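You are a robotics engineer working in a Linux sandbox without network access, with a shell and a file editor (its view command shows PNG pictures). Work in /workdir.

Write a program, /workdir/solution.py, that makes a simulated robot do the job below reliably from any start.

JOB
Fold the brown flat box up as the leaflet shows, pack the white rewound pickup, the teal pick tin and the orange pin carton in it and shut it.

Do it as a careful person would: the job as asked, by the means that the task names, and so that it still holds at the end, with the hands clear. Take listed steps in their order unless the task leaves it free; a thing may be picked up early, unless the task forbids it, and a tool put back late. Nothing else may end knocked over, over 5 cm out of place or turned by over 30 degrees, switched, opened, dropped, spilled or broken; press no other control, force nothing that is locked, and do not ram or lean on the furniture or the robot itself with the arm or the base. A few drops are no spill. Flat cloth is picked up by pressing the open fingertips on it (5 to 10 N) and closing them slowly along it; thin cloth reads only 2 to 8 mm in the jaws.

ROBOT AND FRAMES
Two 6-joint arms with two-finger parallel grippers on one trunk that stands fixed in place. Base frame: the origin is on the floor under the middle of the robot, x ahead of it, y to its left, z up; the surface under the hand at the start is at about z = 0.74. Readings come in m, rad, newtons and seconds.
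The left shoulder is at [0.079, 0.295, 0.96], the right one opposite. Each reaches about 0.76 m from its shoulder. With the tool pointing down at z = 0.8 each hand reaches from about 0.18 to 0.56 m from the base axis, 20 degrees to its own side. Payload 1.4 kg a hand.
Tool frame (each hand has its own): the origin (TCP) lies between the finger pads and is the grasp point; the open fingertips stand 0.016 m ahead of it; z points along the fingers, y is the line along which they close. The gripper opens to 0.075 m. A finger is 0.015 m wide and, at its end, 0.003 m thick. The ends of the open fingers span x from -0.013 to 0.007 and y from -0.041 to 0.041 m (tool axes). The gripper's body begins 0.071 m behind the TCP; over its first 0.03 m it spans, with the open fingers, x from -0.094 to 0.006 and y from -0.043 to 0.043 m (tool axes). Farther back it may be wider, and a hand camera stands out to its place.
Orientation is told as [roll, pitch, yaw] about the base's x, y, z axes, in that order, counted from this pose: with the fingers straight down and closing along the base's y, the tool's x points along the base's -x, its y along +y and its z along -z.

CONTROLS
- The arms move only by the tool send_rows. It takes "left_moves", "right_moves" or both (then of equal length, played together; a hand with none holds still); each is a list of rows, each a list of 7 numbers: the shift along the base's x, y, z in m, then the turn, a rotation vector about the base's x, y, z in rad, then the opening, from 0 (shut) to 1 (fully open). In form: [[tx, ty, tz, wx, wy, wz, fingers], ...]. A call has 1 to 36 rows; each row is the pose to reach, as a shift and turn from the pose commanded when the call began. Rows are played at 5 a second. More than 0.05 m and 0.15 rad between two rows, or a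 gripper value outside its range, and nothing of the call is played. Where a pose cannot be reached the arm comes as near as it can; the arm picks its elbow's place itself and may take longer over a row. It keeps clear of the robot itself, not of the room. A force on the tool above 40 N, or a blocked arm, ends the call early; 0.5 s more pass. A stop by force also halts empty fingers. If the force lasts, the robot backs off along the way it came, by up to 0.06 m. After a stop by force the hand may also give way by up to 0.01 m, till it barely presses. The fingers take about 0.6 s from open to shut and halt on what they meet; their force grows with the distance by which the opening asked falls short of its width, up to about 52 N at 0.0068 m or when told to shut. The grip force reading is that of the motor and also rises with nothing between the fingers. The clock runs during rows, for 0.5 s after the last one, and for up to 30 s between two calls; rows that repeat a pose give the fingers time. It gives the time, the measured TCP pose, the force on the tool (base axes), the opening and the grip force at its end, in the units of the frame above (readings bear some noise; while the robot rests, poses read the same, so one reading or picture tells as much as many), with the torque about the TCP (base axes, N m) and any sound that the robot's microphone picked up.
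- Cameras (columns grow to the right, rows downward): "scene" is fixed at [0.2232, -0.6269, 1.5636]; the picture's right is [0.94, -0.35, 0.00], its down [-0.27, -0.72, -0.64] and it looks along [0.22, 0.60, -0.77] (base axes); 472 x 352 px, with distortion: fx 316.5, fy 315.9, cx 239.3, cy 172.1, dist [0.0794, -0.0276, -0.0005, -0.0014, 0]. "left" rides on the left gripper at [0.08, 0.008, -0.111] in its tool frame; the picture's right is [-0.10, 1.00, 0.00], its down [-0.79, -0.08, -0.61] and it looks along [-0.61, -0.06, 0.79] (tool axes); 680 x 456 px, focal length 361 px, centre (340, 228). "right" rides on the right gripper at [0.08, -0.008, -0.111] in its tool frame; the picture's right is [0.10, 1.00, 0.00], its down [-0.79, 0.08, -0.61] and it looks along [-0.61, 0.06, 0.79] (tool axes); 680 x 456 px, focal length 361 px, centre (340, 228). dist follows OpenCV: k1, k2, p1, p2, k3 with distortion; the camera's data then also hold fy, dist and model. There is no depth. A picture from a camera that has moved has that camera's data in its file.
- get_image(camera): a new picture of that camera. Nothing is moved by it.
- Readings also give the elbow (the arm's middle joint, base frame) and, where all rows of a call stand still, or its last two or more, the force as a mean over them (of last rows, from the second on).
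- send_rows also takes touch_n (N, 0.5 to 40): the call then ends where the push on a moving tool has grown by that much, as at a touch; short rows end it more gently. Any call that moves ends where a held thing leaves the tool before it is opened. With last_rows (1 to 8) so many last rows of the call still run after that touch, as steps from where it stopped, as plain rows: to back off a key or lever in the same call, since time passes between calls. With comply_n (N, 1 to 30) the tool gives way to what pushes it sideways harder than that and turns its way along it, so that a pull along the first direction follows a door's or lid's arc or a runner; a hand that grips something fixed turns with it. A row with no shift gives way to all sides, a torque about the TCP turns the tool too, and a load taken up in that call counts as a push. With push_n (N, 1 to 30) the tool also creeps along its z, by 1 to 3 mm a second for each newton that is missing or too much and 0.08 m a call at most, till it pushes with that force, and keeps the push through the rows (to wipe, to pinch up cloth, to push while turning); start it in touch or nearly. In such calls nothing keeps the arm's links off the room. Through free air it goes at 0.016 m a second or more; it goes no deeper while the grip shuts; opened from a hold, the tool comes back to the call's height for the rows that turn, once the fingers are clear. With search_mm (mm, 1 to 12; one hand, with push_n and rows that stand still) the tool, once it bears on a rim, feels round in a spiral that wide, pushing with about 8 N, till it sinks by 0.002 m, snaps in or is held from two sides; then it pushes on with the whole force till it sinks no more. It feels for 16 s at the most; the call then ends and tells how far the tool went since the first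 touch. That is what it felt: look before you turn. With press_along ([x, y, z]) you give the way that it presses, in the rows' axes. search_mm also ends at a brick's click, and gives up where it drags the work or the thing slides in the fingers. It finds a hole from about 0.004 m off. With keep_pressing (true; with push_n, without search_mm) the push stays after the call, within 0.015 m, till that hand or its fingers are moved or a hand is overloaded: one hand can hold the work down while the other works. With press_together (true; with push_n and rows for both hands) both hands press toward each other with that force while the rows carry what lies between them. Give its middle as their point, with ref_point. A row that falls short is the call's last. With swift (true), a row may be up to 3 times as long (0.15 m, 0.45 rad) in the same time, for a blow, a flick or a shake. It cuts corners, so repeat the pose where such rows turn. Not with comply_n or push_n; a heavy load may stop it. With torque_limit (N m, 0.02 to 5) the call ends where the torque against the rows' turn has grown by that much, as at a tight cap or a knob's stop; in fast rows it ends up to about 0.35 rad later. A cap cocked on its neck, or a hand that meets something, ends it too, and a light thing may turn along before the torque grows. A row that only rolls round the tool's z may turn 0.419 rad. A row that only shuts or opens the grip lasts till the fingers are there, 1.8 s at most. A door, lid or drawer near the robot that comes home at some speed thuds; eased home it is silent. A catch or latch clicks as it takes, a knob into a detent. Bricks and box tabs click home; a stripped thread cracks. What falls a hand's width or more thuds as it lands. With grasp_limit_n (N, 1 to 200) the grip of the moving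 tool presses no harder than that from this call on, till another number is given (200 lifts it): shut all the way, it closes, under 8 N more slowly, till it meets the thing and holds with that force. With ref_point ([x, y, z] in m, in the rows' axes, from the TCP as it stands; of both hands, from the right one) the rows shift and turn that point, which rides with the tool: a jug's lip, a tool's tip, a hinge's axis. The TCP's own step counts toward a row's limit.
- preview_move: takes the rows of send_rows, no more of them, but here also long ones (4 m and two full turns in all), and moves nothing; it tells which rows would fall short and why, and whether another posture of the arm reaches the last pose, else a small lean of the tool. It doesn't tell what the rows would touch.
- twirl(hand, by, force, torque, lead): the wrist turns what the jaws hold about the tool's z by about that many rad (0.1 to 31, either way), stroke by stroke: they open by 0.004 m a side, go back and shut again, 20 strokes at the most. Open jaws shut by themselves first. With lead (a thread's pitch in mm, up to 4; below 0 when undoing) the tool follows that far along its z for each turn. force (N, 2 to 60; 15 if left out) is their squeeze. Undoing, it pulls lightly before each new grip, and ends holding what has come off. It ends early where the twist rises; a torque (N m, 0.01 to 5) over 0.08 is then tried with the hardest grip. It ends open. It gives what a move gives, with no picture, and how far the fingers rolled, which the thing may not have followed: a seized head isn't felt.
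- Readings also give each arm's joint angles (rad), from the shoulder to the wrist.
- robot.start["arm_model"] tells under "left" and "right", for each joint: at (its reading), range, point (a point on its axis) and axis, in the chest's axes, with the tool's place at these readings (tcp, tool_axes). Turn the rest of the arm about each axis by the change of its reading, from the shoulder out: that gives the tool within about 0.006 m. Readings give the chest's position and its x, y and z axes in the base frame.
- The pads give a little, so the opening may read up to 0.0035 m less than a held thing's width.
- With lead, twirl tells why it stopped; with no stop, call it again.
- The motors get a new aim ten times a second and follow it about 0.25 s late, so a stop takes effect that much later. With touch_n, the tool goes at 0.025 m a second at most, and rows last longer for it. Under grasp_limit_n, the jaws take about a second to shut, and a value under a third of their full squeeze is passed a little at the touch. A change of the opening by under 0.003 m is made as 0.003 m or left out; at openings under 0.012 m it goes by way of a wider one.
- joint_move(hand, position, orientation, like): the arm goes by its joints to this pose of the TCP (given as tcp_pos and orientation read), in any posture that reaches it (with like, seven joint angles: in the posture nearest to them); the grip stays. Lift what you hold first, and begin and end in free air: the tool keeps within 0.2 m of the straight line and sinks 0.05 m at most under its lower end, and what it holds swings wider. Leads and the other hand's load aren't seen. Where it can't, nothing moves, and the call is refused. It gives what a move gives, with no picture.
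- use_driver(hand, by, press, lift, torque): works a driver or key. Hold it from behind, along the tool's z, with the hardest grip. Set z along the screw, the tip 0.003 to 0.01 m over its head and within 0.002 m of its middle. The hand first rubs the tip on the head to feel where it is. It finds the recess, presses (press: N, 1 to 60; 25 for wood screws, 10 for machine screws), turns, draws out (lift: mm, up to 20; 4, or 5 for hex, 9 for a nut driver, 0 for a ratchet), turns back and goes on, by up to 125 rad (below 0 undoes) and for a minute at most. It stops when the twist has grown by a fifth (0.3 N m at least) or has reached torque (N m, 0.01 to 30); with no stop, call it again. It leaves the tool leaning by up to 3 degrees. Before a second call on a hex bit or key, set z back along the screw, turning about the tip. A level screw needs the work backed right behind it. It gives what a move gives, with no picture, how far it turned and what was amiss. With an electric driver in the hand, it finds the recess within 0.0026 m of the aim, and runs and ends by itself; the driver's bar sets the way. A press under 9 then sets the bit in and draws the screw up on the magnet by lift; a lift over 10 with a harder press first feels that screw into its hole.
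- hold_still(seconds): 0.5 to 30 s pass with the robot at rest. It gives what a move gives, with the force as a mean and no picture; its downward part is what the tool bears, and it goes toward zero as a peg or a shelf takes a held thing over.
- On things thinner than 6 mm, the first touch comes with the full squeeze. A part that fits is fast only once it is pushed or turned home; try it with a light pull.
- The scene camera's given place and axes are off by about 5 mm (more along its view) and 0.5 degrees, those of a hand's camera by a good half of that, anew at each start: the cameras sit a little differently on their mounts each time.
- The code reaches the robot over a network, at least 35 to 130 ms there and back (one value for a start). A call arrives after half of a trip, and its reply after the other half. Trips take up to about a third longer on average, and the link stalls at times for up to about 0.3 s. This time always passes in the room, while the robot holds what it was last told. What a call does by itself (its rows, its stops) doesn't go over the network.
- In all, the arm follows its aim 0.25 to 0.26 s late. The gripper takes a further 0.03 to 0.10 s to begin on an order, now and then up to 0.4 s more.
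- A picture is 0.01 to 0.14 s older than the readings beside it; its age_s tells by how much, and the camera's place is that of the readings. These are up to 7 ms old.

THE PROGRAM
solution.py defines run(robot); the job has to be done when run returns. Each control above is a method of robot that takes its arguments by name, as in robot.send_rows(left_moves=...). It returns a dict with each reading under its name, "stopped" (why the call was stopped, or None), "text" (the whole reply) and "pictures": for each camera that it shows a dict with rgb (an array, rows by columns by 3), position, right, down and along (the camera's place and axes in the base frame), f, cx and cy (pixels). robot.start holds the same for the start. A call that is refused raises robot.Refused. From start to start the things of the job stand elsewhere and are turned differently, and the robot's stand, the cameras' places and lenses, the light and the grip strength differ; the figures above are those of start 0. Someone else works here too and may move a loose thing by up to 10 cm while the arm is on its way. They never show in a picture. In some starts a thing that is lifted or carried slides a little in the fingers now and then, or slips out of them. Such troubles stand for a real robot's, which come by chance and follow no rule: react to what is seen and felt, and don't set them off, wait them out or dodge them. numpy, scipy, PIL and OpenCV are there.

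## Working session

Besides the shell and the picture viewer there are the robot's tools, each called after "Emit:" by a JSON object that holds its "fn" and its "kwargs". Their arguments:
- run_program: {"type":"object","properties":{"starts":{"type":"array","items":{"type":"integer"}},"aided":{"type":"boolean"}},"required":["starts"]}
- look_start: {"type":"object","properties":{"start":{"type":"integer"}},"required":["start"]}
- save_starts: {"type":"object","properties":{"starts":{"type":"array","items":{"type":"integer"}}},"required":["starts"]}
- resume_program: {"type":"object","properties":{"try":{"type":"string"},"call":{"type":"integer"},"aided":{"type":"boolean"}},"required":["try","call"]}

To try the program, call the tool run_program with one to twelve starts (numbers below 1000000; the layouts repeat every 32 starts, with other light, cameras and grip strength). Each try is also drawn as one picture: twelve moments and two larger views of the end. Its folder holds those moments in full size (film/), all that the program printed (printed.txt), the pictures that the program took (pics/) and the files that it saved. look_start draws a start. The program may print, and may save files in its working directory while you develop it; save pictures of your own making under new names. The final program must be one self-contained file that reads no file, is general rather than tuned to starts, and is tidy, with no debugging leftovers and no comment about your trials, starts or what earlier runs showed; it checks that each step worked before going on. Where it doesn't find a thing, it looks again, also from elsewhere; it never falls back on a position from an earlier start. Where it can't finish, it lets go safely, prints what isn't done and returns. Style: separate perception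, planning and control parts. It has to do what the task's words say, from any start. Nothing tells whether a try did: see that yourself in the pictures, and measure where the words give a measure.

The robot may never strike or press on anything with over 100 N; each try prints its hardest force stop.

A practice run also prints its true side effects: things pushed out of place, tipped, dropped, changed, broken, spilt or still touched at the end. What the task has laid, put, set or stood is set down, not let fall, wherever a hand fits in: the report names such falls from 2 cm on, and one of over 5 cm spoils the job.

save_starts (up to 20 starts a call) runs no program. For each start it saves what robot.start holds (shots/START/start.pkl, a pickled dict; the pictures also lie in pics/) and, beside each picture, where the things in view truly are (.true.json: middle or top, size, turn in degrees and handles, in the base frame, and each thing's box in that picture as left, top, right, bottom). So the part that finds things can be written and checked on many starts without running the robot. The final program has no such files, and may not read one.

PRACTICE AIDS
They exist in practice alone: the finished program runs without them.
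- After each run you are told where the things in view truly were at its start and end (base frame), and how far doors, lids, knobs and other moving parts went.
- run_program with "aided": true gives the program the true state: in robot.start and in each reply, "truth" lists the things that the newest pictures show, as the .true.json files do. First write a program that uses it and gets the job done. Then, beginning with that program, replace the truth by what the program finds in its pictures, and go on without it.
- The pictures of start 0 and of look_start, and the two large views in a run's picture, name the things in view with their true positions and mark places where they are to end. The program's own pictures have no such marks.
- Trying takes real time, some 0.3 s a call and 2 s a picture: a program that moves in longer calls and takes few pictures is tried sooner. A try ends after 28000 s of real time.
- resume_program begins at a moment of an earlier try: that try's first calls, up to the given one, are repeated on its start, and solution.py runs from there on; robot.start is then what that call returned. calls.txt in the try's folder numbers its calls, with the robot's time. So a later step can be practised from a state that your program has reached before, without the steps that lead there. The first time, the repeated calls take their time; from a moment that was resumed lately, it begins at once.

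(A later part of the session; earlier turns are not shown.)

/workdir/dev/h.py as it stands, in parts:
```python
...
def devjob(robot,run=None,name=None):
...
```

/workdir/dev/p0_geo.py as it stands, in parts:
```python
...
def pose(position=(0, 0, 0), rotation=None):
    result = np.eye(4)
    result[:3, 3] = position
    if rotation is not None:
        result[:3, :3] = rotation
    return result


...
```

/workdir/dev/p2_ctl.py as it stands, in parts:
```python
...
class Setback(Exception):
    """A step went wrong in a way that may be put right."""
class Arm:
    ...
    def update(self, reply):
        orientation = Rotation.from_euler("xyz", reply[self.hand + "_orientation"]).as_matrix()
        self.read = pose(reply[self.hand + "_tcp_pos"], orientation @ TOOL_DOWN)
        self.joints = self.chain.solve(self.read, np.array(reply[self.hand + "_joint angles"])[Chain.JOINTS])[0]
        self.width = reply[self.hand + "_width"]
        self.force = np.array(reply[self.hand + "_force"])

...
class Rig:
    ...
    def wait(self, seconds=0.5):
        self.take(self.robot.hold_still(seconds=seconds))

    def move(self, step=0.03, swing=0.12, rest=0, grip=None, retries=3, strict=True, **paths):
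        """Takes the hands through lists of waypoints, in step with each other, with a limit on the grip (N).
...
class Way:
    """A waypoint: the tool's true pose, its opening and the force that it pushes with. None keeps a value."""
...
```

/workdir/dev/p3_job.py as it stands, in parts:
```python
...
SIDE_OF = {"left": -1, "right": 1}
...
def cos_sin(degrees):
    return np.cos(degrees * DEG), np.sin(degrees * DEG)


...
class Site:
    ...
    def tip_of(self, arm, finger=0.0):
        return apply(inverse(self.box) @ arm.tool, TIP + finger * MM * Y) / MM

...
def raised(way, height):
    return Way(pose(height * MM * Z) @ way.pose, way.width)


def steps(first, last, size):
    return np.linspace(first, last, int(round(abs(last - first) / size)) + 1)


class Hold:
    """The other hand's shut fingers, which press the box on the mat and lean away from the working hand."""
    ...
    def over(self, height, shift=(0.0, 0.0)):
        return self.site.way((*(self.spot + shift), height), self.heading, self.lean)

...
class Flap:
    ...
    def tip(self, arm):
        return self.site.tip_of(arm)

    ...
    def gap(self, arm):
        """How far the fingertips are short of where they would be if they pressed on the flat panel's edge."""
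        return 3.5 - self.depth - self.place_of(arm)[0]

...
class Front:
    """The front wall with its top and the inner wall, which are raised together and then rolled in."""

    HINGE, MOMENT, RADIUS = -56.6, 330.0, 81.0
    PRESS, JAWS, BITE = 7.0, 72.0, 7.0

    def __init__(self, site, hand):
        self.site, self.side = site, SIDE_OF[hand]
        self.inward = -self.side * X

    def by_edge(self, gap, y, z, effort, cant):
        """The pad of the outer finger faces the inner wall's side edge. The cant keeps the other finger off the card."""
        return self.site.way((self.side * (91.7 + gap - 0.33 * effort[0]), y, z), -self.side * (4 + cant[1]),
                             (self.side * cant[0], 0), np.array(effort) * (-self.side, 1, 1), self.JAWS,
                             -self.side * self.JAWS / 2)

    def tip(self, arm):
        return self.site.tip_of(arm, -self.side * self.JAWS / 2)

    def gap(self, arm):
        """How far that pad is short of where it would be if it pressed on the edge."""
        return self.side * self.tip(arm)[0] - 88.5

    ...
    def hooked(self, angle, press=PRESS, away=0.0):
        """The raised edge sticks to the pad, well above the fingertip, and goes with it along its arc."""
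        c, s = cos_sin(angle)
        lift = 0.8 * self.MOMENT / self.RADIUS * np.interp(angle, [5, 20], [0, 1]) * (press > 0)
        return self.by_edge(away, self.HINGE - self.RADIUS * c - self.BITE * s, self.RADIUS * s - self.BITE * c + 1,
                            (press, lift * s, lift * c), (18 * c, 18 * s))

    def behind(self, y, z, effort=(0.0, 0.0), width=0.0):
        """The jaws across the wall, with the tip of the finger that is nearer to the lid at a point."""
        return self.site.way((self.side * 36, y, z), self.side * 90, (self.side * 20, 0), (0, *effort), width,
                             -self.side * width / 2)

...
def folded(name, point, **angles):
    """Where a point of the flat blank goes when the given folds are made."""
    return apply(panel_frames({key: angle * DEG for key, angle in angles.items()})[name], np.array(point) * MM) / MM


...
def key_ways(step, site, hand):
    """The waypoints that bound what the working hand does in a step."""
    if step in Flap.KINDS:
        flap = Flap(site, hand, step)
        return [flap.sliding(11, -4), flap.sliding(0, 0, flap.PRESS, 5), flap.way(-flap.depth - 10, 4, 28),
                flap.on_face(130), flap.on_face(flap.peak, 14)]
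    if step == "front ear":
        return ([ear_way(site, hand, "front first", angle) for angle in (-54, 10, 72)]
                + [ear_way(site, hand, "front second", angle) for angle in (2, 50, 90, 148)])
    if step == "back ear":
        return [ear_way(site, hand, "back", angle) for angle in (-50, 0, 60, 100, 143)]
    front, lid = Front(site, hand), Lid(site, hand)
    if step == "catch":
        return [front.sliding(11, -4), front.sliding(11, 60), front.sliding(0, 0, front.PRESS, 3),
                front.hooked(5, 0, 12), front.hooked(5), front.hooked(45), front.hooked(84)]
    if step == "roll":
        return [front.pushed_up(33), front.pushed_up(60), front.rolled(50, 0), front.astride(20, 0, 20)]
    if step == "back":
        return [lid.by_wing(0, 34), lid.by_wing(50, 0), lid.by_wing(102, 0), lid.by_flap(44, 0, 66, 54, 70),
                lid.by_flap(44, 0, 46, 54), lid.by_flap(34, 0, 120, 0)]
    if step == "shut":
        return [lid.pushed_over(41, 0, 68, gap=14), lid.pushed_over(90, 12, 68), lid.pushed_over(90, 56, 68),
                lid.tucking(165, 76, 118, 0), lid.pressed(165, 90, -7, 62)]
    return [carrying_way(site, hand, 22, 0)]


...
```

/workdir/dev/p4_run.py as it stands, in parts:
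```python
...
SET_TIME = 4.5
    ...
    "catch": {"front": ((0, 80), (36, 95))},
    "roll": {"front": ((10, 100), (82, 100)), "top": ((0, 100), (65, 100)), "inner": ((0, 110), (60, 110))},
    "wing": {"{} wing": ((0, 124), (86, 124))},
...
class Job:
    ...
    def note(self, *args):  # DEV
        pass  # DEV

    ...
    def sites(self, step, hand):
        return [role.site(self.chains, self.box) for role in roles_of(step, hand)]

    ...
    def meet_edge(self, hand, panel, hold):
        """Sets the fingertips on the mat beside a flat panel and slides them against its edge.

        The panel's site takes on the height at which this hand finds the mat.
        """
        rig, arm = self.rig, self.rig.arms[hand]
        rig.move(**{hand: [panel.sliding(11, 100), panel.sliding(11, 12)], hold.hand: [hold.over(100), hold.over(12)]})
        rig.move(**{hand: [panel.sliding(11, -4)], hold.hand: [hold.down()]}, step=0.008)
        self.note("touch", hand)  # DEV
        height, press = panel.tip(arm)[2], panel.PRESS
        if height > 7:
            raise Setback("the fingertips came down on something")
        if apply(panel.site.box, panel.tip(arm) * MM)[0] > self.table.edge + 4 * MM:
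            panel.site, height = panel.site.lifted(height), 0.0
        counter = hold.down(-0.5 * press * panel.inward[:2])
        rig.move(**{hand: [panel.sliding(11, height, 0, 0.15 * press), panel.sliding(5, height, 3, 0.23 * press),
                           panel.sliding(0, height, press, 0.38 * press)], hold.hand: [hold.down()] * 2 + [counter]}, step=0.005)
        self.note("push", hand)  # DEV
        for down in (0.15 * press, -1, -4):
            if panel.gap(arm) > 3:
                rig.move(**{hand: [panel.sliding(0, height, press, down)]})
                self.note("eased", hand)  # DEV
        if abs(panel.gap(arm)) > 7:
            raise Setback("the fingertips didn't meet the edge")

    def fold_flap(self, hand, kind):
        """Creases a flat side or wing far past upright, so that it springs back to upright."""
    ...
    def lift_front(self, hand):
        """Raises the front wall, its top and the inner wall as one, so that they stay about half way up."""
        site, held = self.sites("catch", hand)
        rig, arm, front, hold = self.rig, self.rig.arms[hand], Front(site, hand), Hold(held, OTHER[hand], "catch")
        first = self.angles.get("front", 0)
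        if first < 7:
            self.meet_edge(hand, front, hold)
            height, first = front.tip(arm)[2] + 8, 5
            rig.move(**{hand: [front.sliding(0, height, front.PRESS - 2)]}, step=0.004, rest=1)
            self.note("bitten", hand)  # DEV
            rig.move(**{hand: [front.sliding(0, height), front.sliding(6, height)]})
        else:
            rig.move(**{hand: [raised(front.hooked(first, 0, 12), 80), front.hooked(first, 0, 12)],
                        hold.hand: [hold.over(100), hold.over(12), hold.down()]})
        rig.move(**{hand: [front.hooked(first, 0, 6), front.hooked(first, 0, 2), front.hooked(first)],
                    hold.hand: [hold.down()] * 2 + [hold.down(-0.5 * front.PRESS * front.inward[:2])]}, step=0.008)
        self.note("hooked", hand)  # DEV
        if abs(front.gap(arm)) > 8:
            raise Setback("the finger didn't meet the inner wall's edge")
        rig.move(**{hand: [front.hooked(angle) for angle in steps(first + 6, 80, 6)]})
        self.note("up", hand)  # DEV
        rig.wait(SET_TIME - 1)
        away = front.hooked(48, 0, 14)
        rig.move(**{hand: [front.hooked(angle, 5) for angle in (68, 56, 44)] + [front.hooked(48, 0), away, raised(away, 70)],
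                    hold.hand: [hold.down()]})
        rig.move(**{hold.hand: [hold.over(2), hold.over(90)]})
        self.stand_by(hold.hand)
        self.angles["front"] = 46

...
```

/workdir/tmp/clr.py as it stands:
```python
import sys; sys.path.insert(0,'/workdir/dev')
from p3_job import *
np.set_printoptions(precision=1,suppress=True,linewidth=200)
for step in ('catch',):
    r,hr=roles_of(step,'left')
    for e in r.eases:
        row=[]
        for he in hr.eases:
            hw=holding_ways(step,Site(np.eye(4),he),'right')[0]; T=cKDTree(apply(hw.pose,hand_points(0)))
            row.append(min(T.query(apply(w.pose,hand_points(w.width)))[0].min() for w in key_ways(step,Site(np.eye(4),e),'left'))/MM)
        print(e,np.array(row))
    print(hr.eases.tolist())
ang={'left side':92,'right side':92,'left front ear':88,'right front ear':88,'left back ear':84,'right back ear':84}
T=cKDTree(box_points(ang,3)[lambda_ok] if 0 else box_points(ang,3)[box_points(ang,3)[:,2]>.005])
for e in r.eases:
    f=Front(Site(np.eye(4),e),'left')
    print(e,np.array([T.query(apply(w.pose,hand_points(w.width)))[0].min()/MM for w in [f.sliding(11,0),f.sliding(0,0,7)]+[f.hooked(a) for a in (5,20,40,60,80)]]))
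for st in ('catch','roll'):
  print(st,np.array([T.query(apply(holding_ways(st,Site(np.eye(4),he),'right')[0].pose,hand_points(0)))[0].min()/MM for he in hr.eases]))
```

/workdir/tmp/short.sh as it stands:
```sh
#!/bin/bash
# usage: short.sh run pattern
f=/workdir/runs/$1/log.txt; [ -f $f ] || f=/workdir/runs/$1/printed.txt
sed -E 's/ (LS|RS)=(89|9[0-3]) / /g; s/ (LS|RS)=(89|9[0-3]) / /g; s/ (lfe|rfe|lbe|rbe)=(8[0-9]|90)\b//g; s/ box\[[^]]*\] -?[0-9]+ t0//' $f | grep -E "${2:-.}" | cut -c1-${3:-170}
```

Emit:
{"fn": "resume_program", "kwargs": {"try": "059_start23", "call": 112, "aided": true}}

```text
start 23: the program ran to its end; ended at 364 s after 18 calls; force stops 0; side effects: none; picture: runs/066_start23/film.png
truly, at the start (base frame, m): brown flat box middle [0.388, -0.02, 0.741], turned -92.0 degrees; white rewound pickup middle [0.276, 0.185, 0.749], turned 19.0 degrees; brown flat box inside top [0.39, -0.02, 0.743], turned -92.0 degrees; teal pick tin middle [0.32, -0.238, 0.748], turned 25.0 degrees; orange pin carton middle [0.537, -0.254, 0.748], turned -43.0 degrees; brown flat box left front ear middle [0.311, 0.1, 0.741], turned to -0.0 degrees (shut 90.0, open 0.0); brown flat box inner wall middle [0.261, -0.016, 0.741], turned to -0.0 degrees (shut 90.0, open 0.0); brown flat box wall top middle [0.285, -0.017, 0.741], turned to -0.0 degrees (shut 90.0, open 0.0); brown flat box front wall middle [0.31, -0.018, 0.741], turned to -0.0 degrees (shut 90.0, open 0.0); brown flat box left side middle [0.392, 0.098, 0.741], turned to 0.0 degrees (shut 90.0, open 0.0); brown flat box right front ear middle [0.304, -0.136, 0.741], turned to -0.0 degrees (shut 90.0, open 0.0); brown flat box right side middle [0.384, -0.138,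 0.741], turned to 0.0 degrees (shut 90.0, open 0.0); brown flat box left back ear middle [0.469, 0.095, 0.741], turned to 0.0 degrees (shut 90.0, open 0.0); brown flat box back wall middle [0.466, -0.023, 0.741], turned to -0.0 degrees (shut 90.0, open 0.0); brown flat box right back ear middle [0.462, -0.14, 0.741], turned to 0.0 degrees (shut 90.0, open 0.0); small valve middle [0.358, -0.379, 0.778], turned -90.0 degrees
truly, at the end (base frame, m): brown flat box middle [0.389, -0.02, 0.741], turned -90.0 degrees; white rewound pickup middle [0.276, 0.185, 0.749], turned 19.0 degrees; brown flat box inside top [0.39, -0.02, 0.743], turned -90.0 degrees; teal pick tin middle [0.32, -0.238, 0.748], turned 25.0 degrees; orange pin carton middle [0.537, -0.254, 0.748], turned -43.0 degrees; brown flat box right side middle [0.388, -0.116, 0.763], turned to 92.1 degrees (shut 90.0, open 0.0); brown flat box right back ear middle [0.443, -0.092, 0.762], turned to 87.2 degrees (shut 90.0, open 0.0); brown flat box right front ear middle [0.334, -0.089, 0.762], turned to 87.9 degrees (shut 90.0, open 0.0); brown flat box left front ear middle [0.335, 0.049, 0.762], turned to 86.8 degrees (shut 90.0, open 0.0); brown flat box inner wall middle [0.261, -0.019, 0.743], turned to 0.4 degrees (shut 90.0, open 0.0); brown flat box wall top middle [0.286, -0.02, 0.742], turned to 0.9 degrees (shut 90.0, open 0.0); brown flat box front wall middle [0.311, -0.02, 0.742], turned to 0.4 degrees (shut 90.0, open 0.0); brown flat box back wall middle [0.467, -0.021, 0.742], turned to 0.0 degrees (shut 90.0, open 0.0); brown flat box left back ear middle [0.446, 0.051, 0.762], turned to 82.9 degrees (shut 90.0, open 0.0); brown flat box left side middle [0.39, 0.075, 0.763], turned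 to 91.9 degrees (shut 90.0, open 0.0); brown flat box lid middle [0.54, -0.022, 0.742], turned to 0.1 degrees (shut 90.0, open 0.0)
truly, parts that move: brown flat box left front ear turns from 90 (shut) to 0 (open) degrees: -0 at the start, -0 to 86.8 on the way, 86.8 at the end; brown flat box inner wall turns from 90 (shut) to 0 (open) degrees: -0 at the start, -0 to 1.3 on the way, 0.4 at the end; brown flat box wall top turns from 90 (shut) to 0 (open) degrees: -0 at the start, -0 to 2.2 on the way, 0.9 at the end; brown flat box front wall turns from 90 (shut) to 0 (open) degrees: -0 at the start, -0 to 8.1 on the way, 0.4 at the end; brown flat box left side turns from 90 (shut) to 0 (open) degrees: 0 at the start, 0 to 92 on the way, 91.9 at the end; brown flat box right front ear turns from 90 (shut) to 0 (open) degrees: -0 at the start, -0 to 87.9 on the way, 87.9 at the end; brown flat box right side turns from 90 (shut) to 0 (open) degrees: 0 at the start, 0 to 92.1 on the way, 92.1 at the end; brown flat box left back ear turns from 90 (shut) to 0 (open) degrees: 0 at the start, 0 to 82.9 on the way, 82.9 at the end
  off [0.4, 0.9, 0.4] -90.0 tip [-100.2 -136.9   60.2] card [-138.     1.4] F [ 0.4 -0.2 -1.3]
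```

```bash
cd /workdir; tmp/short.sh 066_start23 . 200
```

```text
[114] 341s touch: IW=1 |l tip[-68.3, -135.2, 8.4] P[4.6, -2.0, -12.7] w71
[115] 343s push: IW=1 |l tip[-52.0, -132.8, 10.2] P[8.1, -0.8, -7.7] w72
  met [0.1, -0.0, 1.2] -91.0 tip [ -87.2 -135.6    1.4] card [-138.     0.8] F [-3.4  0.1  0.6]
  lifted [5.0, 0.8, 1.1] -91.0 tip [ -88.3 -135.5    8.8] card [-137.6    8.2] F [ 0.   0.3 -2.9]
  unloaded [0.3, 1.3, 1.1] -91.0 tip [ -93.6 -137.6    8.6] card [-138.     1.9] F [-2.  -3.8  1.7]
  away [0.3, 1.3, 1.1] -91.0 tip [-100.2 -137.2    8.4] card [-138.     1.9] F [ 1.6  1.4 -1.2]
  low [0.3, 1.3, 1.1] -91.0 tip [-100.1 -137.     2.2] card [-138.     1.9] F [-0.1  0.1  1.4]
  in [0.7, 1.1, 0.7] -91.0 tip [ -86.9 -134.6    2.7] card [-138.     2.1] F [-11.   -2.1   1.4]
  off [0.4, 1.1, 0.7] -91.0 tip [-101.1 -138.2   59.4] card [-138.     1.7] F [ 0.4  0.7 -2.1]
[123] 354s touch: top=1 IW=1 |l tip[-66.2, -135.6, 8.4] P[3.5, -1.5, -10.6] w71
[124] 356s push: top=1 IW=1 |l tip[-52.8, -134.2, 9.5] P[8.4, -0.4, -7.3] w72
  met [0.4, 1.0, 0.7] -91.0 tip [ -88.1 -136.9    1.1] card [-138.     1.6] F [-6.2 -1.1  2.5]
  lifted [8.1, 2.2, 1.2] -91.0 tip [ -88.6 -136.1   12.8] card [-136.8   13.6] F [-3.3 -0.9 -4.1]
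  unloaded [-0.0, 1.0, 1.3] -91.0 tip [ -92.6 -136.2   13. ] card [-138.     1.4] F [-1.2 -1.5  1.1]
  away [-0.0, 1.0, 1.3] -91.0 tip [ -99.7 -137.3   12.7] card [-138.     1.4] F [ 2.   2.1 -0.9]
  low [-0.0, 1.0, 1.3] -91.0 tip [-100.9 -136.4    1.8] card [-138.     1.4] F [-0.2  0.6  1.3]
  in [0.8, 0.9, 0.4] -90.0 tip [ -87.7 -132.7    3.3] card [-138.    2.] F [-4.1  5.4 -1.5]
  off [0.4, 0.9, 0.4] -90.0 tip [-100.2 -136.9   60.2] card [-138.     1.4] F [ 0.4 -0.2 -1.3]
```

```bash
cd /workdir; cat > solution.py <<'E'
import sys; sys.path.insert(0,'/workdir/dev')
from h import *
from p3_job import *
@main
def run(robot):
    j=devjob(robot,'059_start23','catch6_0'); rig=j.rig; hand='left'; arm=rig.arms[hand]
    j.angles.update({'left side':92,'right side':92})
    site,held=j.sites('catch',hand); hold=Hold(held,'right','catch'); front=Front(site,hand)
    def pr(tag):
        f=robot.truth; a=[f[k]['now'] for k in ('front wall','wall top','inner wall')]
        hgt=folded('inner',(0,-138,1.5),front=a[0],top=a[1],inner=a[2])
        print(' ',tag,a,f['']['yaw'],'tip',front.tip(arm),'card',hgt[1:]-(0,1.5),'F',arm.force@j.box[:3,:3])
    def way(g,a,z,p,down,lean,head): 
        c,s=cos_sin(a); l=min(a/4,3.3)
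        return front.by_edge(g,-56.6-81*c,z+81*s,(p,l*s,l*c-down),(lean,head))
    rig.move(left=[way(9,0,100,0,0,8,0),way(9,0,12,0,0,8,0)],right=[hold.over(100),hold.over(12)])
    rig.move(left=[way(9,0,-4,0,0,8,0)],right=[hold.down()],step=.008); pr('touch')
    h=front.tip(arm)[2]
    for lean,head,press,up,down in ((7,0,6,0,3),(7,0,6,2,0),(7,0,6,3,0),(7,0,6,4,0),(14,0,6,2,0),(14,0,6,3,0),(7,8,6,3,0),(7,-8,6,3,0),(7,0,10,2,0),(7,0,10,3,0)):
        print(lean,head,press,up,down)
        rig.move(left=[way(9,0,h+up+3,0,0,lean,head),way(9,0,h+up,0,down/2,lean,head),way(3,0,h+up,2,down/2,lean,head),way(0,0,h+up,press+2,down,lean,head),way(0,0,h+up,press,down,lean,head)],right=[hold.down((-3,0))],step=.005); pr('met')
        if front.gap(arm)>-8:
            z0=front.tip(arm)[2]
            rig.move(left=[way(0,a,z0,press,0,lean,head) for a in (0,4,8,12,15)]); pr('lifted')
        rig.move(left=[way(0,15,h+2,0,0,lean,head),way(12,15,h+2,0,0,lean,head),way(12,0,h+10,0,0,lean,head)])
E
```

```text
(no output)
```

Emit:
{"fn": "resume_program", "kwargs": {"try": "059_start23", "call": 112, "aided": true}}

```text
start 23: the program ran to its end; ended at 395 s after 32 calls; force stops 0; side effects: flat box is still touched; picture: runs/067_start23/film.png
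truly, at the start (base frame, m): brown flat box middle [0.388, -0.02, 0.741], turned -92.0 degrees; white rewound pickup middle [0.276, 0.185, 0.749], turned 19.0 degrees; brown flat box inside top [0.39, -0.02, 0.743], turned -92.0 degrees; teal pick tin middle [0.32, -0.238, 0.748], turned 25.0 degrees; orange pin carton middle [0.537, -0.254, 0.748], turned -43.0 degrees; brown flat box left front ear middle [0.311, 0.1, 0.741], turned to -0.0 degrees (shut 90.0, open 0.0); brown flat box inner wall middle [0.261, -0.016, 0.741], turned to -0.0 degrees (shut 90.0, open 0.0); brown flat box wall top middle [0.285, -0.017, 0.741], turned to -0.0 degrees (shut 90.0, open 0.0); brown flat box front wall middle [0.31, -0.018, 0.741], turned to -0.0 degrees (shut 90.0, open 0.0); brown flat box left side middle [0.392, 0.098, 0.741], turned to 0.0 degrees (shut 90.0, open 0.0); brown flat box right front ear middle [0.304, -0.136, 0.741], turned to -0.0 degrees (shut 90.0, open 0.0); brown flat box right side middle [0.384, -0.138, 0.741], turned to 0.0 degrees (shut 90.0, open 0.0); brown flat box left back ear middle [0.469, 0.095, 0.741], turned to 0.0 degrees (shut 90.0, open 0.0); brown flat box back wall middle [0.466, -0.023, 0.741], turned to -0.0 degrees (shut 90.0, open 0.0); brown flat box right back ear middle [0.462, -0.14, 0.741], turned to 0.0 degrees (shut 90.0, open 0.0); small valve middle [0.358, -0.379, 0.778], turned -90.0 degrees
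truly, at the end (base frame, m): brown flat box middle [0.385, -0.021, 0.741], turned -88.0 degrees; white rewound pickup middle [0.276, 0.185, 0.749], turned 19.0 degrees; brown flat box inside top [0.387, -0.02, 0.743], turned -88.0 degrees; teal pick tin middle [0.32, -0.238, 0.748], turned 25.0 degrees; orange pin carton middle [0.537, -0.254, 0.748], turned -43.0 degrees; brown flat box right side middle [0.389, -0.116, 0.763], turned to 92.0 degrees (shut 90.0, open 0.0); brown flat box right front ear middle [0.334, -0.091, 0.762], turned to 87.8 degrees (shut 90.0, open 0.0); brown flat box right back ear middle [0.443, -0.09, 0.762], turned to 87.1 degrees (shut 90.0, open 0.0); brown flat box left front ear middle [0.328, 0.046, 0.762], turned to 86.8 degrees (shut 90.0, open 0.0); brown flat box inner wall middle [0.258, -0.026, 0.749], turned to 1.3 degrees (shut 90.0, open 0.0); brown flat box wall top middle [0.282, -0.025, 0.746], turned to 0.9 degrees (shut 90.0, open 0.0); brown flat box back wall middle [0.464, -0.017, 0.741], turned to 0.2 degrees (shut 90.0, open 0.0); brown flat box front wall middle [0.307, -0.024, 0.744], turned to 5.7 degrees (shut 90.0, open 0.0); brown flat box left side middle [0.381, 0.075, 0.763], turned to 91.4 degrees (shut 90.0, open 0.0); brown flat box left back ear middle [0.439, 0.054, 0.762], turned to 82.9 degrees (shut 90.0, open 0.0); brown flat box lid middle [0.536, -0.014, 0.742], turned to 0.1 degrees (shut 90.0, open 0.0)
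truly, parts that move: brown flat box left front ear turns from 90 (shut) to 0 (open) degrees: -0 at the start, -0 to 86.8 on the way, 86.8 at the end; brown flat box inner wall turns from 90 (shut) to 0 (open) degrees: -0 at the start, -0 to 3.8 on the way, 1.3 at the end; brown flat box wall top turns from 90 (shut) to 0 (open) degrees: -0 at the start, -0 to 5 on the way, 0.9 at the end; brown flat box front wall turns from 90 (shut) to 0 (open) degrees: -0 at the start, -0 to 24 on the way, 5.7 at the end; brown flat box left side turns from 90 (shut) to 0 (open) degrees: 0 at the start, 0 to 92 on the way, 91.4 at the end; brown flat box right front ear turns from 90 (shut) to 0 (open) degrees: -0 at the start, -0 to 87.9 on the way, 87.8 at the end; brown flat box right side turns from 90 (shut) to 0 (open) degrees: 0 at the start, 0 to 92.1 on the way, 92 at the end; brown flat box left back ear turns from 90 (shut) to 0 (open) degrees: 0 at the start, 0 to 82.9 on the way, 82.9 at the end
  lifted [24.0, 3.4, 1.5] -88.0 tip [ -82.2 -130.9   30. ] card [-129.6   35.9] F [-7.6 -0.  -5.3]
```

```bash
cd /workdir; tmp/short.sh 067_start23 . 200
```

```text
  touch [0.1, -0.0, 1.2] -91.0 tip [-101.9 -137.9    1.5] card [-138.     0.8] F [-1.3  1.3 15.8]
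7 0 6 0 3
  met [0.1, -0.0, 1.1] -91.0 tip [ -87.6 -135.9    2.4] card [-138.     0.7] F [-1.   3.5  5.5]
  lifted [-0.0, 1.0, 1.3] -91.0 tip [ -69.1 -127.4   25.7] card [-138.     1.4] F [-0.2 -1.6 -0.6]
7 0 6 2 0
  met [1.4, 1.0, 1.1] -91.0 tip [ -87.4 -134.4    5.1] card [-137.9    3.3] F [-2.9  1.5 -0.9]
  lifted [-0.0, 1.0, 1.3] -90.0 tip [ -68.4 -127.2   28.7] card [-138.     1.4] F [-0.6  0.4 -0.4]
7 0 6 3 0
  met [1.3, 0.6, 0.7] -90.0 tip [ -87.3 -134.6    6.1] card [-138.     2.6] F [-6.8 -1.6 -0.3]
  lifted [0.8, 0.6, 0.7] -90.0 tip [ -66.2 -125.5   30.2] card [-138.     1.9] F [-0.3 -0.3 -1. ]
7 0 6 4 0
  met [1.2, 0.6, 0.7] -90.0 tip [ -87.5 -135.6    6.2] card [-138.     2.5] F [-3.9 -0.6 -1.5]
  lifted [1.0, 0.6, 0.7] -90.0 tip [ -66.  -126.7   29.8] card [-138.     2.2] F [ 0.3 -0.5 -2.9]
14 0 6 2 0
  met [0.6, 0.6, 0.6] -90.0 tip [ -87.7 -134.6    3.5] card [-138.     1.6] F [-3.5  3.2 -0.2]
  lifted [16.7, 4.7, 3.0] -90.0 tip [ -87.5 -131.5   26.3] card [-132.9   27.9] F [-2.2  3.5 -5.7]
14 0 6 3 0
  met [1.1, 0.5, 0.8] -90.0 tip [ -88.1 -135.5    6. ] card [-138.     2.3] F [-7.3 -1.8  1.4]
  lifted [3.2, 0.5, 0.8] -90.0 tip [ -66.3 -125.6   32. ] card [-137.8    5.3] F [-0.3 -0.7 -1.1]
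7 8 6 3 0
  met [3.2, 0.5, 0.8] -90.0 tip [ -87.8 -134.4    5.1] card [-137.8    5.3] F [-8.7 -3.4  0.5]
  lifted [15.2, 5.0, 3.8] -90.0 tip [ -87.6 -130.7   26.7] card [-133.4   26.5] F [-9.8 -3.6 -3.4]
7 -8 6 3 0
  met [1.6, 0.4, 0.6] -90.0 tip [ -88.1 -134.5    5. ] card [-137.9    2.9] F [-8.  -3.   1.6]
  lifted [0.8, 0.8, 1.1] -90.0 tip [ -70.9 -128.4   26.6] card [-138.     2.3] F [ 0.2  0.6 -3.2]
7 0 10 2 0
  met [3.0, 0.6, 0.2] -89.0 tip [ -84.5 -136.     6.1] card [-137.9    4.8] F [-9.6 -2.6  0.1]
  lifted [20.9, 4.3, 2.5] -89.0 tip [ -83.4 -132.5   29.3] card [-130.9   32.9] F [-10.2  -3.5  -4.1]
7 0 10 3 0
  met [6.8, 0.6, 1.0] -88.0 tip [ -83.  -134.6    8.1] card [-137.3   10.6] F [-10.4  -2.4  -0.3]
  lifted [24.0, 3.4, 1.5] -88.0 tip [ -82.2 -130.9   30. ] card [-129.6   35.9] F [-7.6 -0.  -5.3]
```

```bash
cd /workdir; python - <<'E'
s=open('solution.py').read()
a=s.index('    for lean,head,press,up,down')
s=s[:a]+'''    for lean,head,press,down in ((13,6,8,10),(13,6,8,10),(18,6,8,10),(13,6,6,8),(13,12,8,10),(10,8,8,10)):
        print(lean,head,press,down)
        rig.move(left=[way(9,0,h+3,0,0,lean,head),way(9,0,h,0,1,lean,head),way(3,0,h,2,1,lean,head),way(0,0,h,6,1,lean,head)],right=[hold.down((-3,0))],step=.005); pr('slid')
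        rig.move(left=[way(0,0,h,2,1,lean,head),way(0,0,h,2,down,lean,head),way(0,0,h,press,down,lean,head),way(0,0,h,press,3,lean,head)]); pr('met')
        if front.gap(arm)>-8:
            z0=front.tip(arm)[2]
            rig.move(left=[way(0,a,z0,press,0,lean,head) for a in (0,4,8,12,14)]); pr('lifted')
        rig.move(left=[way(0,14,h+2,0,0,lean,head),way(12,14,h+2,0,0,lean,head),way(12,0,h+10,0,0,lean,head)])
'''
s=s.replace('0,0,8,0)','0,0,13,6)')
open('solution.py','w').write(s)
E
```

```text
(no output)
```

Emit:
{"fn": "resume_program", "kwargs": {"try": "059_start23", "call": 112, "aided": true}}

```text
start 23: the program ran to its end; ended at 385 s after 26 calls; force stops 0; side effects: flat box is still touched; picture: runs/068_start23/film.png
truly, at the start (base frame, m): brown flat box middle [0.388, -0.02, 0.741], turned -92.0 degrees; white rewound pickup middle [0.276, 0.185, 0.749], turned 19.0 degrees; brown flat box inside top [0.39, -0.02, 0.743], turned -92.0 degrees; teal pick tin middle [0.32, -0.238, 0.748], turned 25.0 degrees; orange pin carton middle [0.537, -0.254, 0.748], turned -43.0 degrees; brown flat box left front ear middle [0.311, 0.1, 0.741], turned to -0.0 degrees (shut 90.0, open 0.0); brown flat box inner wall middle [0.261, -0.016, 0.741], turned to -0.0 degrees (shut 90.0, open 0.0); brown flat box wall top middle [0.285, -0.017, 0.741], turned to -0.0 degrees (shut 90.0, open 0.0); brown flat box front wall middle [0.31, -0.018, 0.741], turned to -0.0 degrees (shut 90.0, open 0.0); brown flat box left side middle [0.392, 0.098, 0.741], turned to 0.0 degrees (shut 90.0, open 0.0); brown flat box right front ear middle [0.304, -0.136, 0.741], turned to -0.0 degrees (shut 90.0, open 0.0); brown flat box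 right side middle [0.384, -0.138, 0.741], turned to 0.0 degrees (shut 90.0, open 0.0); brown flat box left back ear middle [0.469, 0.095, 0.741], turned to 0.0 degrees (shut 90.0, open 0.0); brown flat box back wall middle [0.466, -0.023, 0.741], turned to -0.0 degrees (shut 90.0, open 0.0); brown flat box right back ear middle [0.462, -0.14, 0.741], turned to 0.0 degrees (shut 90.0, open 0.0); small valve middle [0.358, -0.379, 0.778], turned -90.0 degrees
truly, at the end (base frame, m): brown flat box middle [0.389, -0.021, 0.741], turned -90.0 degrees; white rewound pickup middle [0.276, 0.185, 0.749], turned 19.0 degrees; brown flat box inside top [0.391, -0.021, 0.743], turned -90.0 degrees; teal pick tin middle [0.32, -0.238, 0.748], turned 25.0 degrees; orange pin carton middle [0.537, -0.254, 0.748], turned -43.0 degrees; brown flat box right side middle [0.388, -0.116, 0.763], turned to 92.0 degrees (shut 90.0, open 0.0); brown flat box right front ear middle [0.334, -0.089, 0.762], turned to 87.8 degrees (shut 90.0, open 0.0); brown flat box right back ear middle [0.443, -0.092, 0.762], turned to 87.2 degrees (shut 90.0, open 0.0); brown flat box left front ear middle [0.334, 0.048, 0.762], turned to 86.8 degrees (shut 90.0, open 0.0); brown flat box inner wall middle [0.261, -0.02, 0.742], turned to 0.2 degrees (shut 90.0, open 0.0); brown flat box wall top middle [0.286, -0.02, 0.742], turned to -0.2 degrees (shut 90.0, open 0.0); brown flat box back wall middle [0.467, -0.021, 0.741], turned to 0.1 degrees (shut 90.0, open 0.0); brown flat box front wall middle [0.311, -0.02, 0.742], turned to 0.0 degrees (shut 90.0, open 0.0); brown flat box left back ear middle [0.445, 0.051, 0.762], turned to 82.9 degrees (shut 90.0, open 0.0); brown flat box left side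 middle [0.389, 0.075, 0.763], turned to 92.0 degrees (shut 90.0, open 0.0); brown flat box lid middle [0.54, -0.021, 0.742], turned to 0.1 degrees (shut 90.0, open 0.0)
truly, parts that move: brown flat box left front ear turns from 90 (shut) to 0 (open) degrees: -0 at the start, -0 to 86.8 on the way, 86.8 at the end; brown flat box inner wall turns from 90 (shut) to 0 (open) degrees: -0 at the start, -0 to 1.2 on the way, 0.2 at the end; brown flat box wall top turns from 90 (shut) to 0 (open) degrees: -0 at the start, -0.2 to -0 on the way, -0.2 at the end; brown flat box front wall turns from 90 (shut) to 0 (open) degrees: -0 at the start, -0 to 0.4 on the way, 0 at the end; brown flat box left side turns from 90 (shut) to 0 (open) degrees: 0 at the start, 0 to 92 on the way, 92 at the end; brown flat box right front ear turns from 90 (shut) to 0 (open) degrees: -0 at the start, -0 to 87.9 on the way, 87.8 at the end; brown flat box right side turns from 90 (shut) to 0 (open) degrees: 0 at the start, 0 to 92.1 on the way, 92 at the end; brown flat box left back ear turns from 90 (shut) to 0 (open) degrees: 0 at the start, 0 to 82.9 on the way, 82.9 at the end
  lifted [0.0, -0.2, 0.2] -90.0 tip [ -57.  -125.1   28.5] card [-138.   -0.] F [ 2.8  3.4 -1.3]
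```

```bash
cd /workdir; tmp/short.sh 068_start23 . 200
```

```text
  touch [0.1, -0.0, 1.2] -91.0 tip [-101.4 -138.     1.9] card [-138.     0.8] F [-3.   2.8 17.3]
13 6 8 10
  slid [0.2, -0.0, 1.2] -91.0 tip [ -87.8 -137.1    3.4] card [-138.     0.9] F [-7.1 -4.3  2.2]
  met [0.2, -0.0, 0.9] -91.0 tip [ -87.5 -137.     3.4] card [-138.     0.8] F [-3.2  1.8  3. ]
  lifted [0.4, -0.0, 0.9] -91.0 tip [ -59.5 -124.8   30.3] card [-138.     1.1] F [-0.6 -0.1 -1. ]
13 6 8 10
  slid [0.4, -0.0, 0.9] -91.0 tip [ -88.  -137.     3.3] card [-138.     1.1] F [-7.7 -1.6  2.6]
  met [0.3, -0.0, 0.9] -91.0 tip [ -87.6 -137.7    3.7] card [-138.     0.9] F [-5.3  2.1  0.9]
  lifted [0.2, -0.1, 0.9] -90.0 tip [ -59.2 -124.2   30.7] card [-138.     0.7] F [-0.8 -1.2  0. ]
18 6 8 10
  slid [0.1, -0.1, 0.9] -90.0 tip [ -88.1 -138.1    3.6] card [-138.     0.6] F [-6.7 -1.4  3.7]
  met [0.1, -0.1, 0.9] -90.0 tip [ -87.7 -140.2    3.9] card [-138.     0.6] F [-8.2 -3.5  4.2]
  lifted [0.1, -0.1, 0.9] -90.0 tip [ -60.8 -125.2   31.5] card [-138.     0.6] F [ 0.7 -0.3 -0.8]
13 6 6 8
  slid [0.1, -0.1, 0.9] -90.0 tip [ -88.3 -136.4    3.2] card [-138.     0.6] F [-6.2 -1.6  2.8]
  met [0.1, -0.1, 0.8] -90.0 tip [ -88.3 -139.     3.5] card [-138.     0.5] F [-5.6 -2.5  3.2]
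  lifted [0.4, -0.1, 0.8] -90.0 tip [ -66.5 -126.4   28.2] card [-138.     0.9] F [-0.5 -0.3 -1.7]
13 12 8 10
  slid [0.3, -0.1, 0.8] -90.0 tip [ -88.4 -138.1    3.9] card [-138.     0.8] F [-4.8  1.1  0.8]
  met [0.3, -0.1, 0.8] -90.0 tip [ -87.9 -139.8    3.6] card [-138.     0.8] F [-5.5  0.5  1.2]
  lifted [0.0, -0.2, 0.2] -90.0 tip [ -59.7 -125.5   31.1] card [-138.   -0.] F [-0.5 -0.2 -1.6]
10 8 8 10
  slid [0.0, -0.2, 0.2] -90.0 tip [ -87.6 -139.5    3.9] card [-138.   -0.] F [-7.4 -3.5  4.6]
  met [0.0, -0.2, 0.2] -90.0 tip [ -87.6 -140.     3. ] card [-138.   -0.] F [-7.9 -3.5  3.3]
  lifted [0.0, -0.2, 0.2] -90.0 tip [ -57.  -125.1   28.5] card [-138.   -0.] F [ 2.8  3.4 -1.3]
```

```bash
cd /workdir; sed -i 's/in ((13,6,8,10),.*$/in ((16,-6,8,10),(16,-6,8,10),(16,-12,8,10),(16,0,8,10),(16,-3,8,10),(22,-6,8,10),(28,-6,8,10),(12,-4,8,10)):/; s/0,0,13,6)/0,0,16,-6)/g' solution.py
```

```text
(no output)
```

Emit:
{"fn": "resume_program", "kwargs": {"try": "059_start23", "call": 112, "aided": true}}

```text
start 23: the program ran to its end; ended at 399 s after 34 calls; force stops 0; side effects: flat box is still touched; picture: runs/069_start23/film.png
truly, at the start (base frame, m): brown flat box middle [0.388, -0.02, 0.741], turned -92.0 degrees; white rewound pickup middle [0.276, 0.185, 0.749], turned 19.0 degrees; brown flat box inside top [0.39, -0.02, 0.743], turned -92.0 degrees; teal pick tin middle [0.32, -0.238, 0.748], turned 25.0 degrees; orange pin carton middle [0.537, -0.254, 0.748], turned -43.0 degrees; brown flat box left front ear middle [0.311, 0.1, 0.741], turned to -0.0 degrees (shut 90.0, open 0.0); brown flat box inner wall middle [0.261, -0.016, 0.741], turned to -0.0 degrees (shut 90.0, open 0.0); brown flat box wall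 top middle [0.285, -0.017, 0.741], turned to -0.0 degrees (shut 90.0, open 0.0); brown flat box front wall middle [0.31, -0.018, 0.741], turned to -0.0 degrees (shut 90.0, open 0.0); brown flat box left side middle [0.392, 0.098, 0.741], turned to 0.0 degrees (shut 90.0, open 0.0); brown flat box right front ear middle [0.304, -0.136, 0.741], turned to -0.0 degrees (shut 90.0, open 0.0); brown flat box right side middle [0.384, -0.138, 0.741], turned to 0.0 degrees (shut 90.0, open 0.0); brown flat box left back ear middle [0.469, 0.095, 0.741], turned to 0.0 degrees (shut 90.0, open 0.0); brown flat box back wall middle [0.466, -0.023, 0.741], turned to -0.0 degrees (shut 90.0, open 0.0); brown flat box right back ear middle [0.462, -0.14, 0.741], turned to 0.0 degrees (shut 90.0, open 0.0); small valve middle [0.358, -0.379, 0.778], turned -90.0 degrees
truly, at the end (base frame, m): brown flat box middle [0.388, -0.02, 0.741], turned -89.0 degrees; white rewound pickup middle [0.276, 0.185, 0.749], turned 19.0 degrees; brown flat box inside top [0.389, -0.02, 0.743], turned -89.0 degrees; teal pick tin middle [0.32, -0.238, 0.748], turned 25.0 degrees; orange pin carton middle [0.537, -0.254, 0.748], turned -43.0 degrees; brown flat box right side middle [0.389, -0.116, 0.763], turned to 92.0 degrees (shut 90.0, open 0.0); brown flat box right front ear middle [0.334, -0.09, 0.762], turned to 87.8 degrees (shut 90.0, open 0.0); brown flat box right back ear middle [0.443, -0.091, 0.762], turned to 87.1 degrees (shut 90.0, open 0.0); brown flat box left front ear middle [0.332, 0.048, 0.762], turned to 86.8 degrees (shut 90.0, open 0.0); brown flat box inner wall middle [0.26, -0.022, 0.743], turned to 1.0 degrees (shut 90.0, open 0.0); brown flat box wall top middle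 [0.284, -0.022, 0.742], turned to 0.6 degrees (shut 90.0, open 0.0); brown flat box front wall middle [0.309, -0.022, 0.742], turned to 1.0 degrees (shut 90.0, open 0.0); brown flat box back wall middle [0.466, -0.019, 0.741], turned to 0.2 degrees (shut 90.0, open 0.0); brown flat box left back ear middle [0.443, 0.052, 0.762], turned to 82.8 degrees (shut 90.0, open 0.0); brown flat box left side middle [0.386, 0.076, 0.763], turned to 91.6 degrees (shut 90.0, open 0.0); brown flat box lid middle [0.539, -0.018, 0.742], turned to 0.1 degrees (shut 90.0, open 0.0)
truly, parts that move: brown flat box left front ear turns from 90 (shut) to 0 (open) degrees: -0 at the start, -0 to 86.8 on the way, 86.8 at the end; brown flat box inner wall turns from 90 (shut) to 0 (open) degrees: -0 at the start, -0 to 3.1 on the way, 1 at the end; brown flat box wall top turns from 90 (shut) to 0 (open) degrees: -0 at the start, -0.1 to 4.8 on the way, 0.6 at the end; brown flat box front wall turns from 90 (shut) to 0 (open) degrees: -0 at the start, -0 to 16.7 on the way, 1 at the end; brown flat box left side turns from 90 (shut) to 0 (open) degrees: 0 at the start, 0 to 92 on the way, 91.6 at the end; brown flat box right front ear turns from 90 (shut) to 0 (open) degrees: -0 at the start, -0 to 87.9 on the way, 87.8 at the end; brown flat box right side turns from 90 (shut) to 0 (open) degrees: 0 at the start, 0 to 92.1 on the way, 92 at the end; brown flat box left back ear turns from 90 (shut) to 0 (open) degrees: 0 at the start, 0 to 82.9 on the way, 82.8 at the end
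  lifted [16.7, 4.2, 2.4] -89.0 tip [ -86.2 -132.9   24.3] card [-133.2   27.3] F [-7.8 -2.  -3.5]
```

```bash
cd /workdir; tmp/short.sh 069_start23 . 200
```

```text
  touch [0.1, -0.0, 1.2] -91.0 tip [-101.7 -139.4    1.9] card [-138.     0.8] F [-3.6  1.3 19.6]
16 -6 8 10
  slid [0.1, -0.0, 1.1] -91.0 tip [ -88.2 -136.3    3.4] card [-138.     0.7] F [-5.7  0.6  3.5]
  met [0.1, -0.0, 0.9] -91.0 tip [ -87.9 -136.1    3.1] card [-138.     0.6] F [-7.8 -1.9  6.4]
  lifted [14.2, 4.7, 3.1] -90.0 tip [ -87.5 -133.2   24.8] card [-134.    24.6] F [-7.6 -0.6 -4.8]
16 -6 8 10
  slid [0.2, 0.7, 0.8] -90.0 tip [ -88.1 -136.     3.6] card [-138.     1.2] F [-5.8 -2.1 -1.7]
  met [0.1, 0.7, 0.8] -90.0 tip [ -88.  -135.5    2.8] card [-138.    1.] F [-8.3 -1.4  6. ]
  lifted [14.9, 4.8, 3.1] -90.0 tip [ -87.3 -132.7   24.4] card [-133.7   25.6] F [-8.1 -2.6 -3.4]
16 -12 8 10
  slid [0.8, 0.7, 0.9] -90.0 tip [ -88.8 -135.9    4.2] card [-138.     2.1] F [-7.2 -2.   0.1]
  met [0.1, 0.5, 0.7] -90.0 tip [ -88.3 -135.5    3.2] card [-138.     0.9] F [-1.7  4.8 -0.4]
  lifted [14.7, 4.5, 2.9] -90.0 tip [ -87.6 -133.4   24.2] card [-133.9   25. ] F [-7.1 -0.9 -3.5]
16 0 8 10
  slid [0.0, 0.5, 0.8] -90.0 tip [ -87.2 -134.6    3.2] card [-138.     0.8] F [-7.7 -0.3  5. ]
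  met [0.1, 0.4, 0.6] -90.0 tip [ -86.9 -134.6    3.3] card [-138.     0.7] F [-9.  -1.4  4. ]
  lifted [0.0, 0.7, 1.0] -90.0 tip [ -66.2 -125.8   28.3] card [-138.    1.] F [-1.3  0.2 -2.4]
16 -3 8 10
  slid [0.0, -0.1, 0.3] -90.0 tip [ -87.3 -135.4    3.4] card [-138.     0.1] F [-3.7  5.3  4.1]
  met [0.1, -0.1, 0.1] -90.0 tip [ -87.1 -135.2    3.4] card [-138.     0.1] F [-10.2  -1.4   7.7]
  lifted [14.6, 4.0, 2.4] -90.0 tip [ -86.5 -132.4   24. ] card [-134.2   24.3] F [-7.4 -2.2 -4.3]
22 -6 8 10
  slid [0.0, 0.2, 0.6] -90.0 tip [ -87.8 -135.7    3.6] card [-138.     0.5] F [-8.4 -1.9  3.6]
  met [0.0, 0.1, 0.4] -90.0 tip [ -87.7 -135.8    3.4] card [-138.     0.3] F [-8.7 -1.8  9.7]
  lifted [15.1, 4.0, 2.4] -89.0 tip [ -86.9 -132.6   24.7] card [-133.9   25. ] F [-6.4 -1.2 -4.9]
28 -6 8 10
  slid [0.0, 0.2, 0.6] -89.0 tip [ -88.1 -135.7    3.9] card [-138.     0.5] F [-7.1 -0.4  6.1]
  met [0.1, 0.1, 0.5] -89.0 tip [ -88.  -135.7    3.8] card [-138.     0.5] F [-6.9  4.2 10.4]
  lifted [1.0, 1.0, 1.3] -89.0 tip [ -65.6 -126.7   34.1] card [-137.9    2.8] F [-0.7  0.8 -1.7]
12 -4 8 10
  slid [1.5, 1.0, 1.2] -89.0 tip [ -87.1 -135.8    2.9] card [-137.9    3.5] F [-7.  -3.   3.8]
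  met [1.6, 0.9, 1.0] -89.0 tip [ -86.1 -135.6    3.3] card [-137.9    3.4] F [-7.1  0.5  2.5]
  lifted [16.7, 4.2, 2.4] -89.0 tip [ -86.2 -132.9   24.3] card [-133.2   27.3] F [-7.8 -2.  -3.5]
```

```bash
cd /workdir
python - <<'E'
p='dev/p3_job.py'; s=open(p).read()
a=s.index('    HINGE, MOMENT, RADIUS = -56.6'); b=s.index('    def behind(self')
s=s[:a]+'''    HINGE, MOMENT, RADIUS = -56.6, 330.0, 75.0
    PRESS, JAWS = 8.0, 72.0

    def __init__(self, site, hand):
        self.site, self.side = site, SIDE_OF[hand]
        self.inward = -self.side * X

    def by_edge(self, angle, gap, up, effort):
        """The pad of the outer finger faces the inner wall's side edge, so much above it.

        The hand is canted so that the pad's rear corner leads and the other finger stays off the card.
        """
        (c, s), cant = cos_sin(angle), 17 - min(up, 0)
        tip = (self.side * (91.7 + gap - 0.33 * effort[0]), self.HINGE - 6 - self.RADIUS * c + up * s, self.RADIUS * s + up * c)
        return self.site.way(tip, self.side * (5 - (cant + 9) * s), (self.side * cant * c, 0),
                             np.array(effort) * (-self.side, 1, 1), self.JAWS, -self.side * self.JAWS / 2)

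    def tip(self, arm):
        return self.site.tip_of(arm, -self.side * self.JAWS / 2)

    def gap(self, arm):
        """How far that pad is short of where it would be if it pressed on the edge."""
        return self.side * self.tip(arm)[0] - 88.0

    def sliding(self, gap, up, press=0.0, down=0.0):
        return raised(self.by_edge(0, gap, 0, (press, 0, -down)), up, keep_effort=True)

    def caught(self, angle, up, press=PRESS, away=0.0):
        """The edge sticks to the pad and goes with it along its arc."""
        c, s = cos_sin(angle)
        lift = 0.8 * self.MOMENT / self.RADIUS * min(1.0, angle / 14) * (press > 0)
        return self.by_edge(angle, away, up, (press, lift * s, lift * c))

'''+s[b:]
s=s.replace('''        return raised(self.by_edge(0, gap, 0, (press, 0, -down)), up, keep_effort=True)''','''        return raised(self.by_edge(0, gap, 0, (press, 0, -down)), up)''')
s=s.replace('''    return Way(pose(height * MM * Z) @ way.pose, way.width)
''','''    return Way(pose(height * MM * Z) @ way.pose, way.width, way.effort)
''')
s=s.replace("front.hooked(5, 0, 12), front.hooked(5), front.hooked(45), front.hooked(84)]","front.caught(14, 0), front.caught(45, 0), front.caught(86, 0)]")
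open(p,'w').write(s)
p='dev/p4_run.py'; s=open(p).read()
a=s.index('        first = self.angles.get("front", 0)\n        if first < 7'); b=s.index('        rig.move(**{hold.hand: [hold.over(2), hold.over(90)]})')
s=s[:a]+'''        first = self.angles.get("front", 0)
        if first < 7:
            height = self.meet_edge(hand, front, hold)
            rig.move(**{hand: [front.sliding(0, height, *effort) for effort in ((2, 1), (2, 10), (8, 10), (8, 3))]})
            first, up = 0, front.tip(arm)[2]
        else:
            up = -5
            start = front.caught(first, up, 0, 12)
            rig.move(**{hand: [raised(start, 80), start], hold.hand: [hold.over(100), hold.over(12), hold.down()]})
            rig.move(**{hand: [front.caught(first, up, 0, 2), front.caught(first, up)],
                        hold.hand: [hold.down(-0.5 * front.PRESS * front.inward[:2])]}, step=0.008)
        self.note("hooked", hand)  # DEV
        rig.move(**{hand: [front.caught(angle, up) for angle in (*steps(first, first + 14, 4), *steps(first + 20, 86, 6))]})
        self.note("up", hand)  # DEV
        if abs(front.gap(arm)) > 12:
            raise Setback("the finger lost the inner wall's edge")
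        rig.wait(SET_TIME - 1)
        away = front.caught(48, up, 0, 14)
        rig.move(**{hand: [front.caught(angle, up, 5) for angle in (74, 62, 48)] + [front.caught(48, up, 0), away, raised(away, 70)],
                    hold.hand: [hold.down()]})
'''+s[b:]
s=s.replace('''            raise Setback("the fingertips didn't meet the edge")
''','''            raise Setback("the fingertips didn't meet the edge")
        return height
''')
s=s.replace('''The panel's site takes on the height at which this hand finds the mat.
''','''The panel's site takes on the height at which this hand finds the mat. Gives the fingertips' height in it.
''')
s=s.replace('"roll": {"front": ((10, 100), (82, 100))','"roll": {"front": ((0, 100), (82, 100))')
open(p,'w').write(s)
E
grep -n "raised(" dev/p4_run.py dev/p3_job.py | cut -c1-190; OMP_NUM_THREADS=1 python - <<'E'
import re
s=open('/workdir/tmp/clr.py').read().replace('f.hooked(a)','f.caught(a,0)')
exec(s)
E
```

```text
dev/p4_run.py:136:                rig.move(**{hand: [back, raised(back, max(below / MM - 20, 0))]}, step=0.015, strict=False)
dev/p4_run.py:266:        rig.move(**{hand: [raised(nudge[0], 45), *nudge, nudge[1], nudge[0], raised(nudge[0], 50)]}, step=0.02)
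dev/p4_run.py:273:        self.rig.move(**{hand: [raised(start, 50), start] + [ear_way(site, hand, stroke, angle, 1.4)
dev/p4_run.py:279:        self.rig.move(**{hand: back + [raised(back[-1], 50)]})
dev/p4_run.py:293:            rig.move(**{hand: [raised(start, 80), start], hold.hand: [hold.over(100), hold.over(12), hold.down()]})
dev/p4_run.py:303:        rig.move(**{hand: [front.caught(angle, up, 5) for angle in (74, 62, 48)] + [front.caught(48, up, 0), away, raised(away, 70)],
dev/p4_run.py:314:        rig.move(**{hand: [raised(start, 85), start], hold.hand: [hold.over(100), hold.over(12), hold.down()]})
dev/p4_run.py:362:        rig.move(**{hand: [raised(lid.by_wing(first, 34), 80), lid.by_wing(first, 34)]})
dev/p4_run.py:449:        rig.move(**{hand: [raised(Way(pick, wide), 70), raised(Way(pick, wide), 20)]})
dev/p4_run.py:457:        rig.move(**{hand: [raised(Way(put, 0.0), 12)]}, step=0.015, retries=0)
dev/p4_run.py:461:        rig.move(**{hand: [loose, loose, loose, raised(loose, 25), raised(loose, 90)]}, step=0.02)
dev/p4_run.py:499:        rig.move(**{corner.hand: [corner.over(46), corner.over(60), raised(corner.over(60), 40)]})
dev/p4_run.py:504:        rig.move(**{hand: [rest, raised(rest, 12), raised(rest, 70)]}, step=0.01)
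dev/p3_job.py:86:def raised(way, height):
dev/p3_job.py:232:        return raised(self.by_edge(0, gap, 0, (press, 0, -down)), up)
[0 0] [24.1 18.3 31.6 12.3 39.1  7.6 31.8 25.7 38.6 20.4 45.8 15. ]
[0 7] [16.2 11.  21.2  8.3 27.9  3.5 25.  22.  29.6 17.3 33.4 12.7]
[ 0 -8] [35.2 27.  44.9 20.1 52.6 13.6 43.3 35.8 52.4 28.7 60.2 22.6]
[  0 -15] [45.3 35.8 54.4 27.7 59.5 19.5 54.4 45.  61.9 37.1 67.1 29.1]
[[0, 0], [0, -8], [0, 8], [0, -16], [0, 14], [0, -24], [5, 0], [5, -8], [5, 8], [5, -16], [5, 14], [5, -24]]
[0 0] [25.4 18.5 24.  39.3 48.  45.  34. ]
[0 7] [13.2  7.8 13.2 29.7 42.4 42.9 33.5]
[ 0 -8] [36.4 30.9 36.6 50.1 53.6 46.6 34.6]
[  0 -15] [47.  42.4 47.7 57.9 57.7 47.2 35.2]
catch [11.4 11.4  9.4 11.2  5.2 11.   7.2  7.1  5.6  6.8  3.9  4.8]
roll [7.1 7.6 4.1 7.3 2.5 5.9 1.4 2.4 1.5 2.  1.4 0.6]
```

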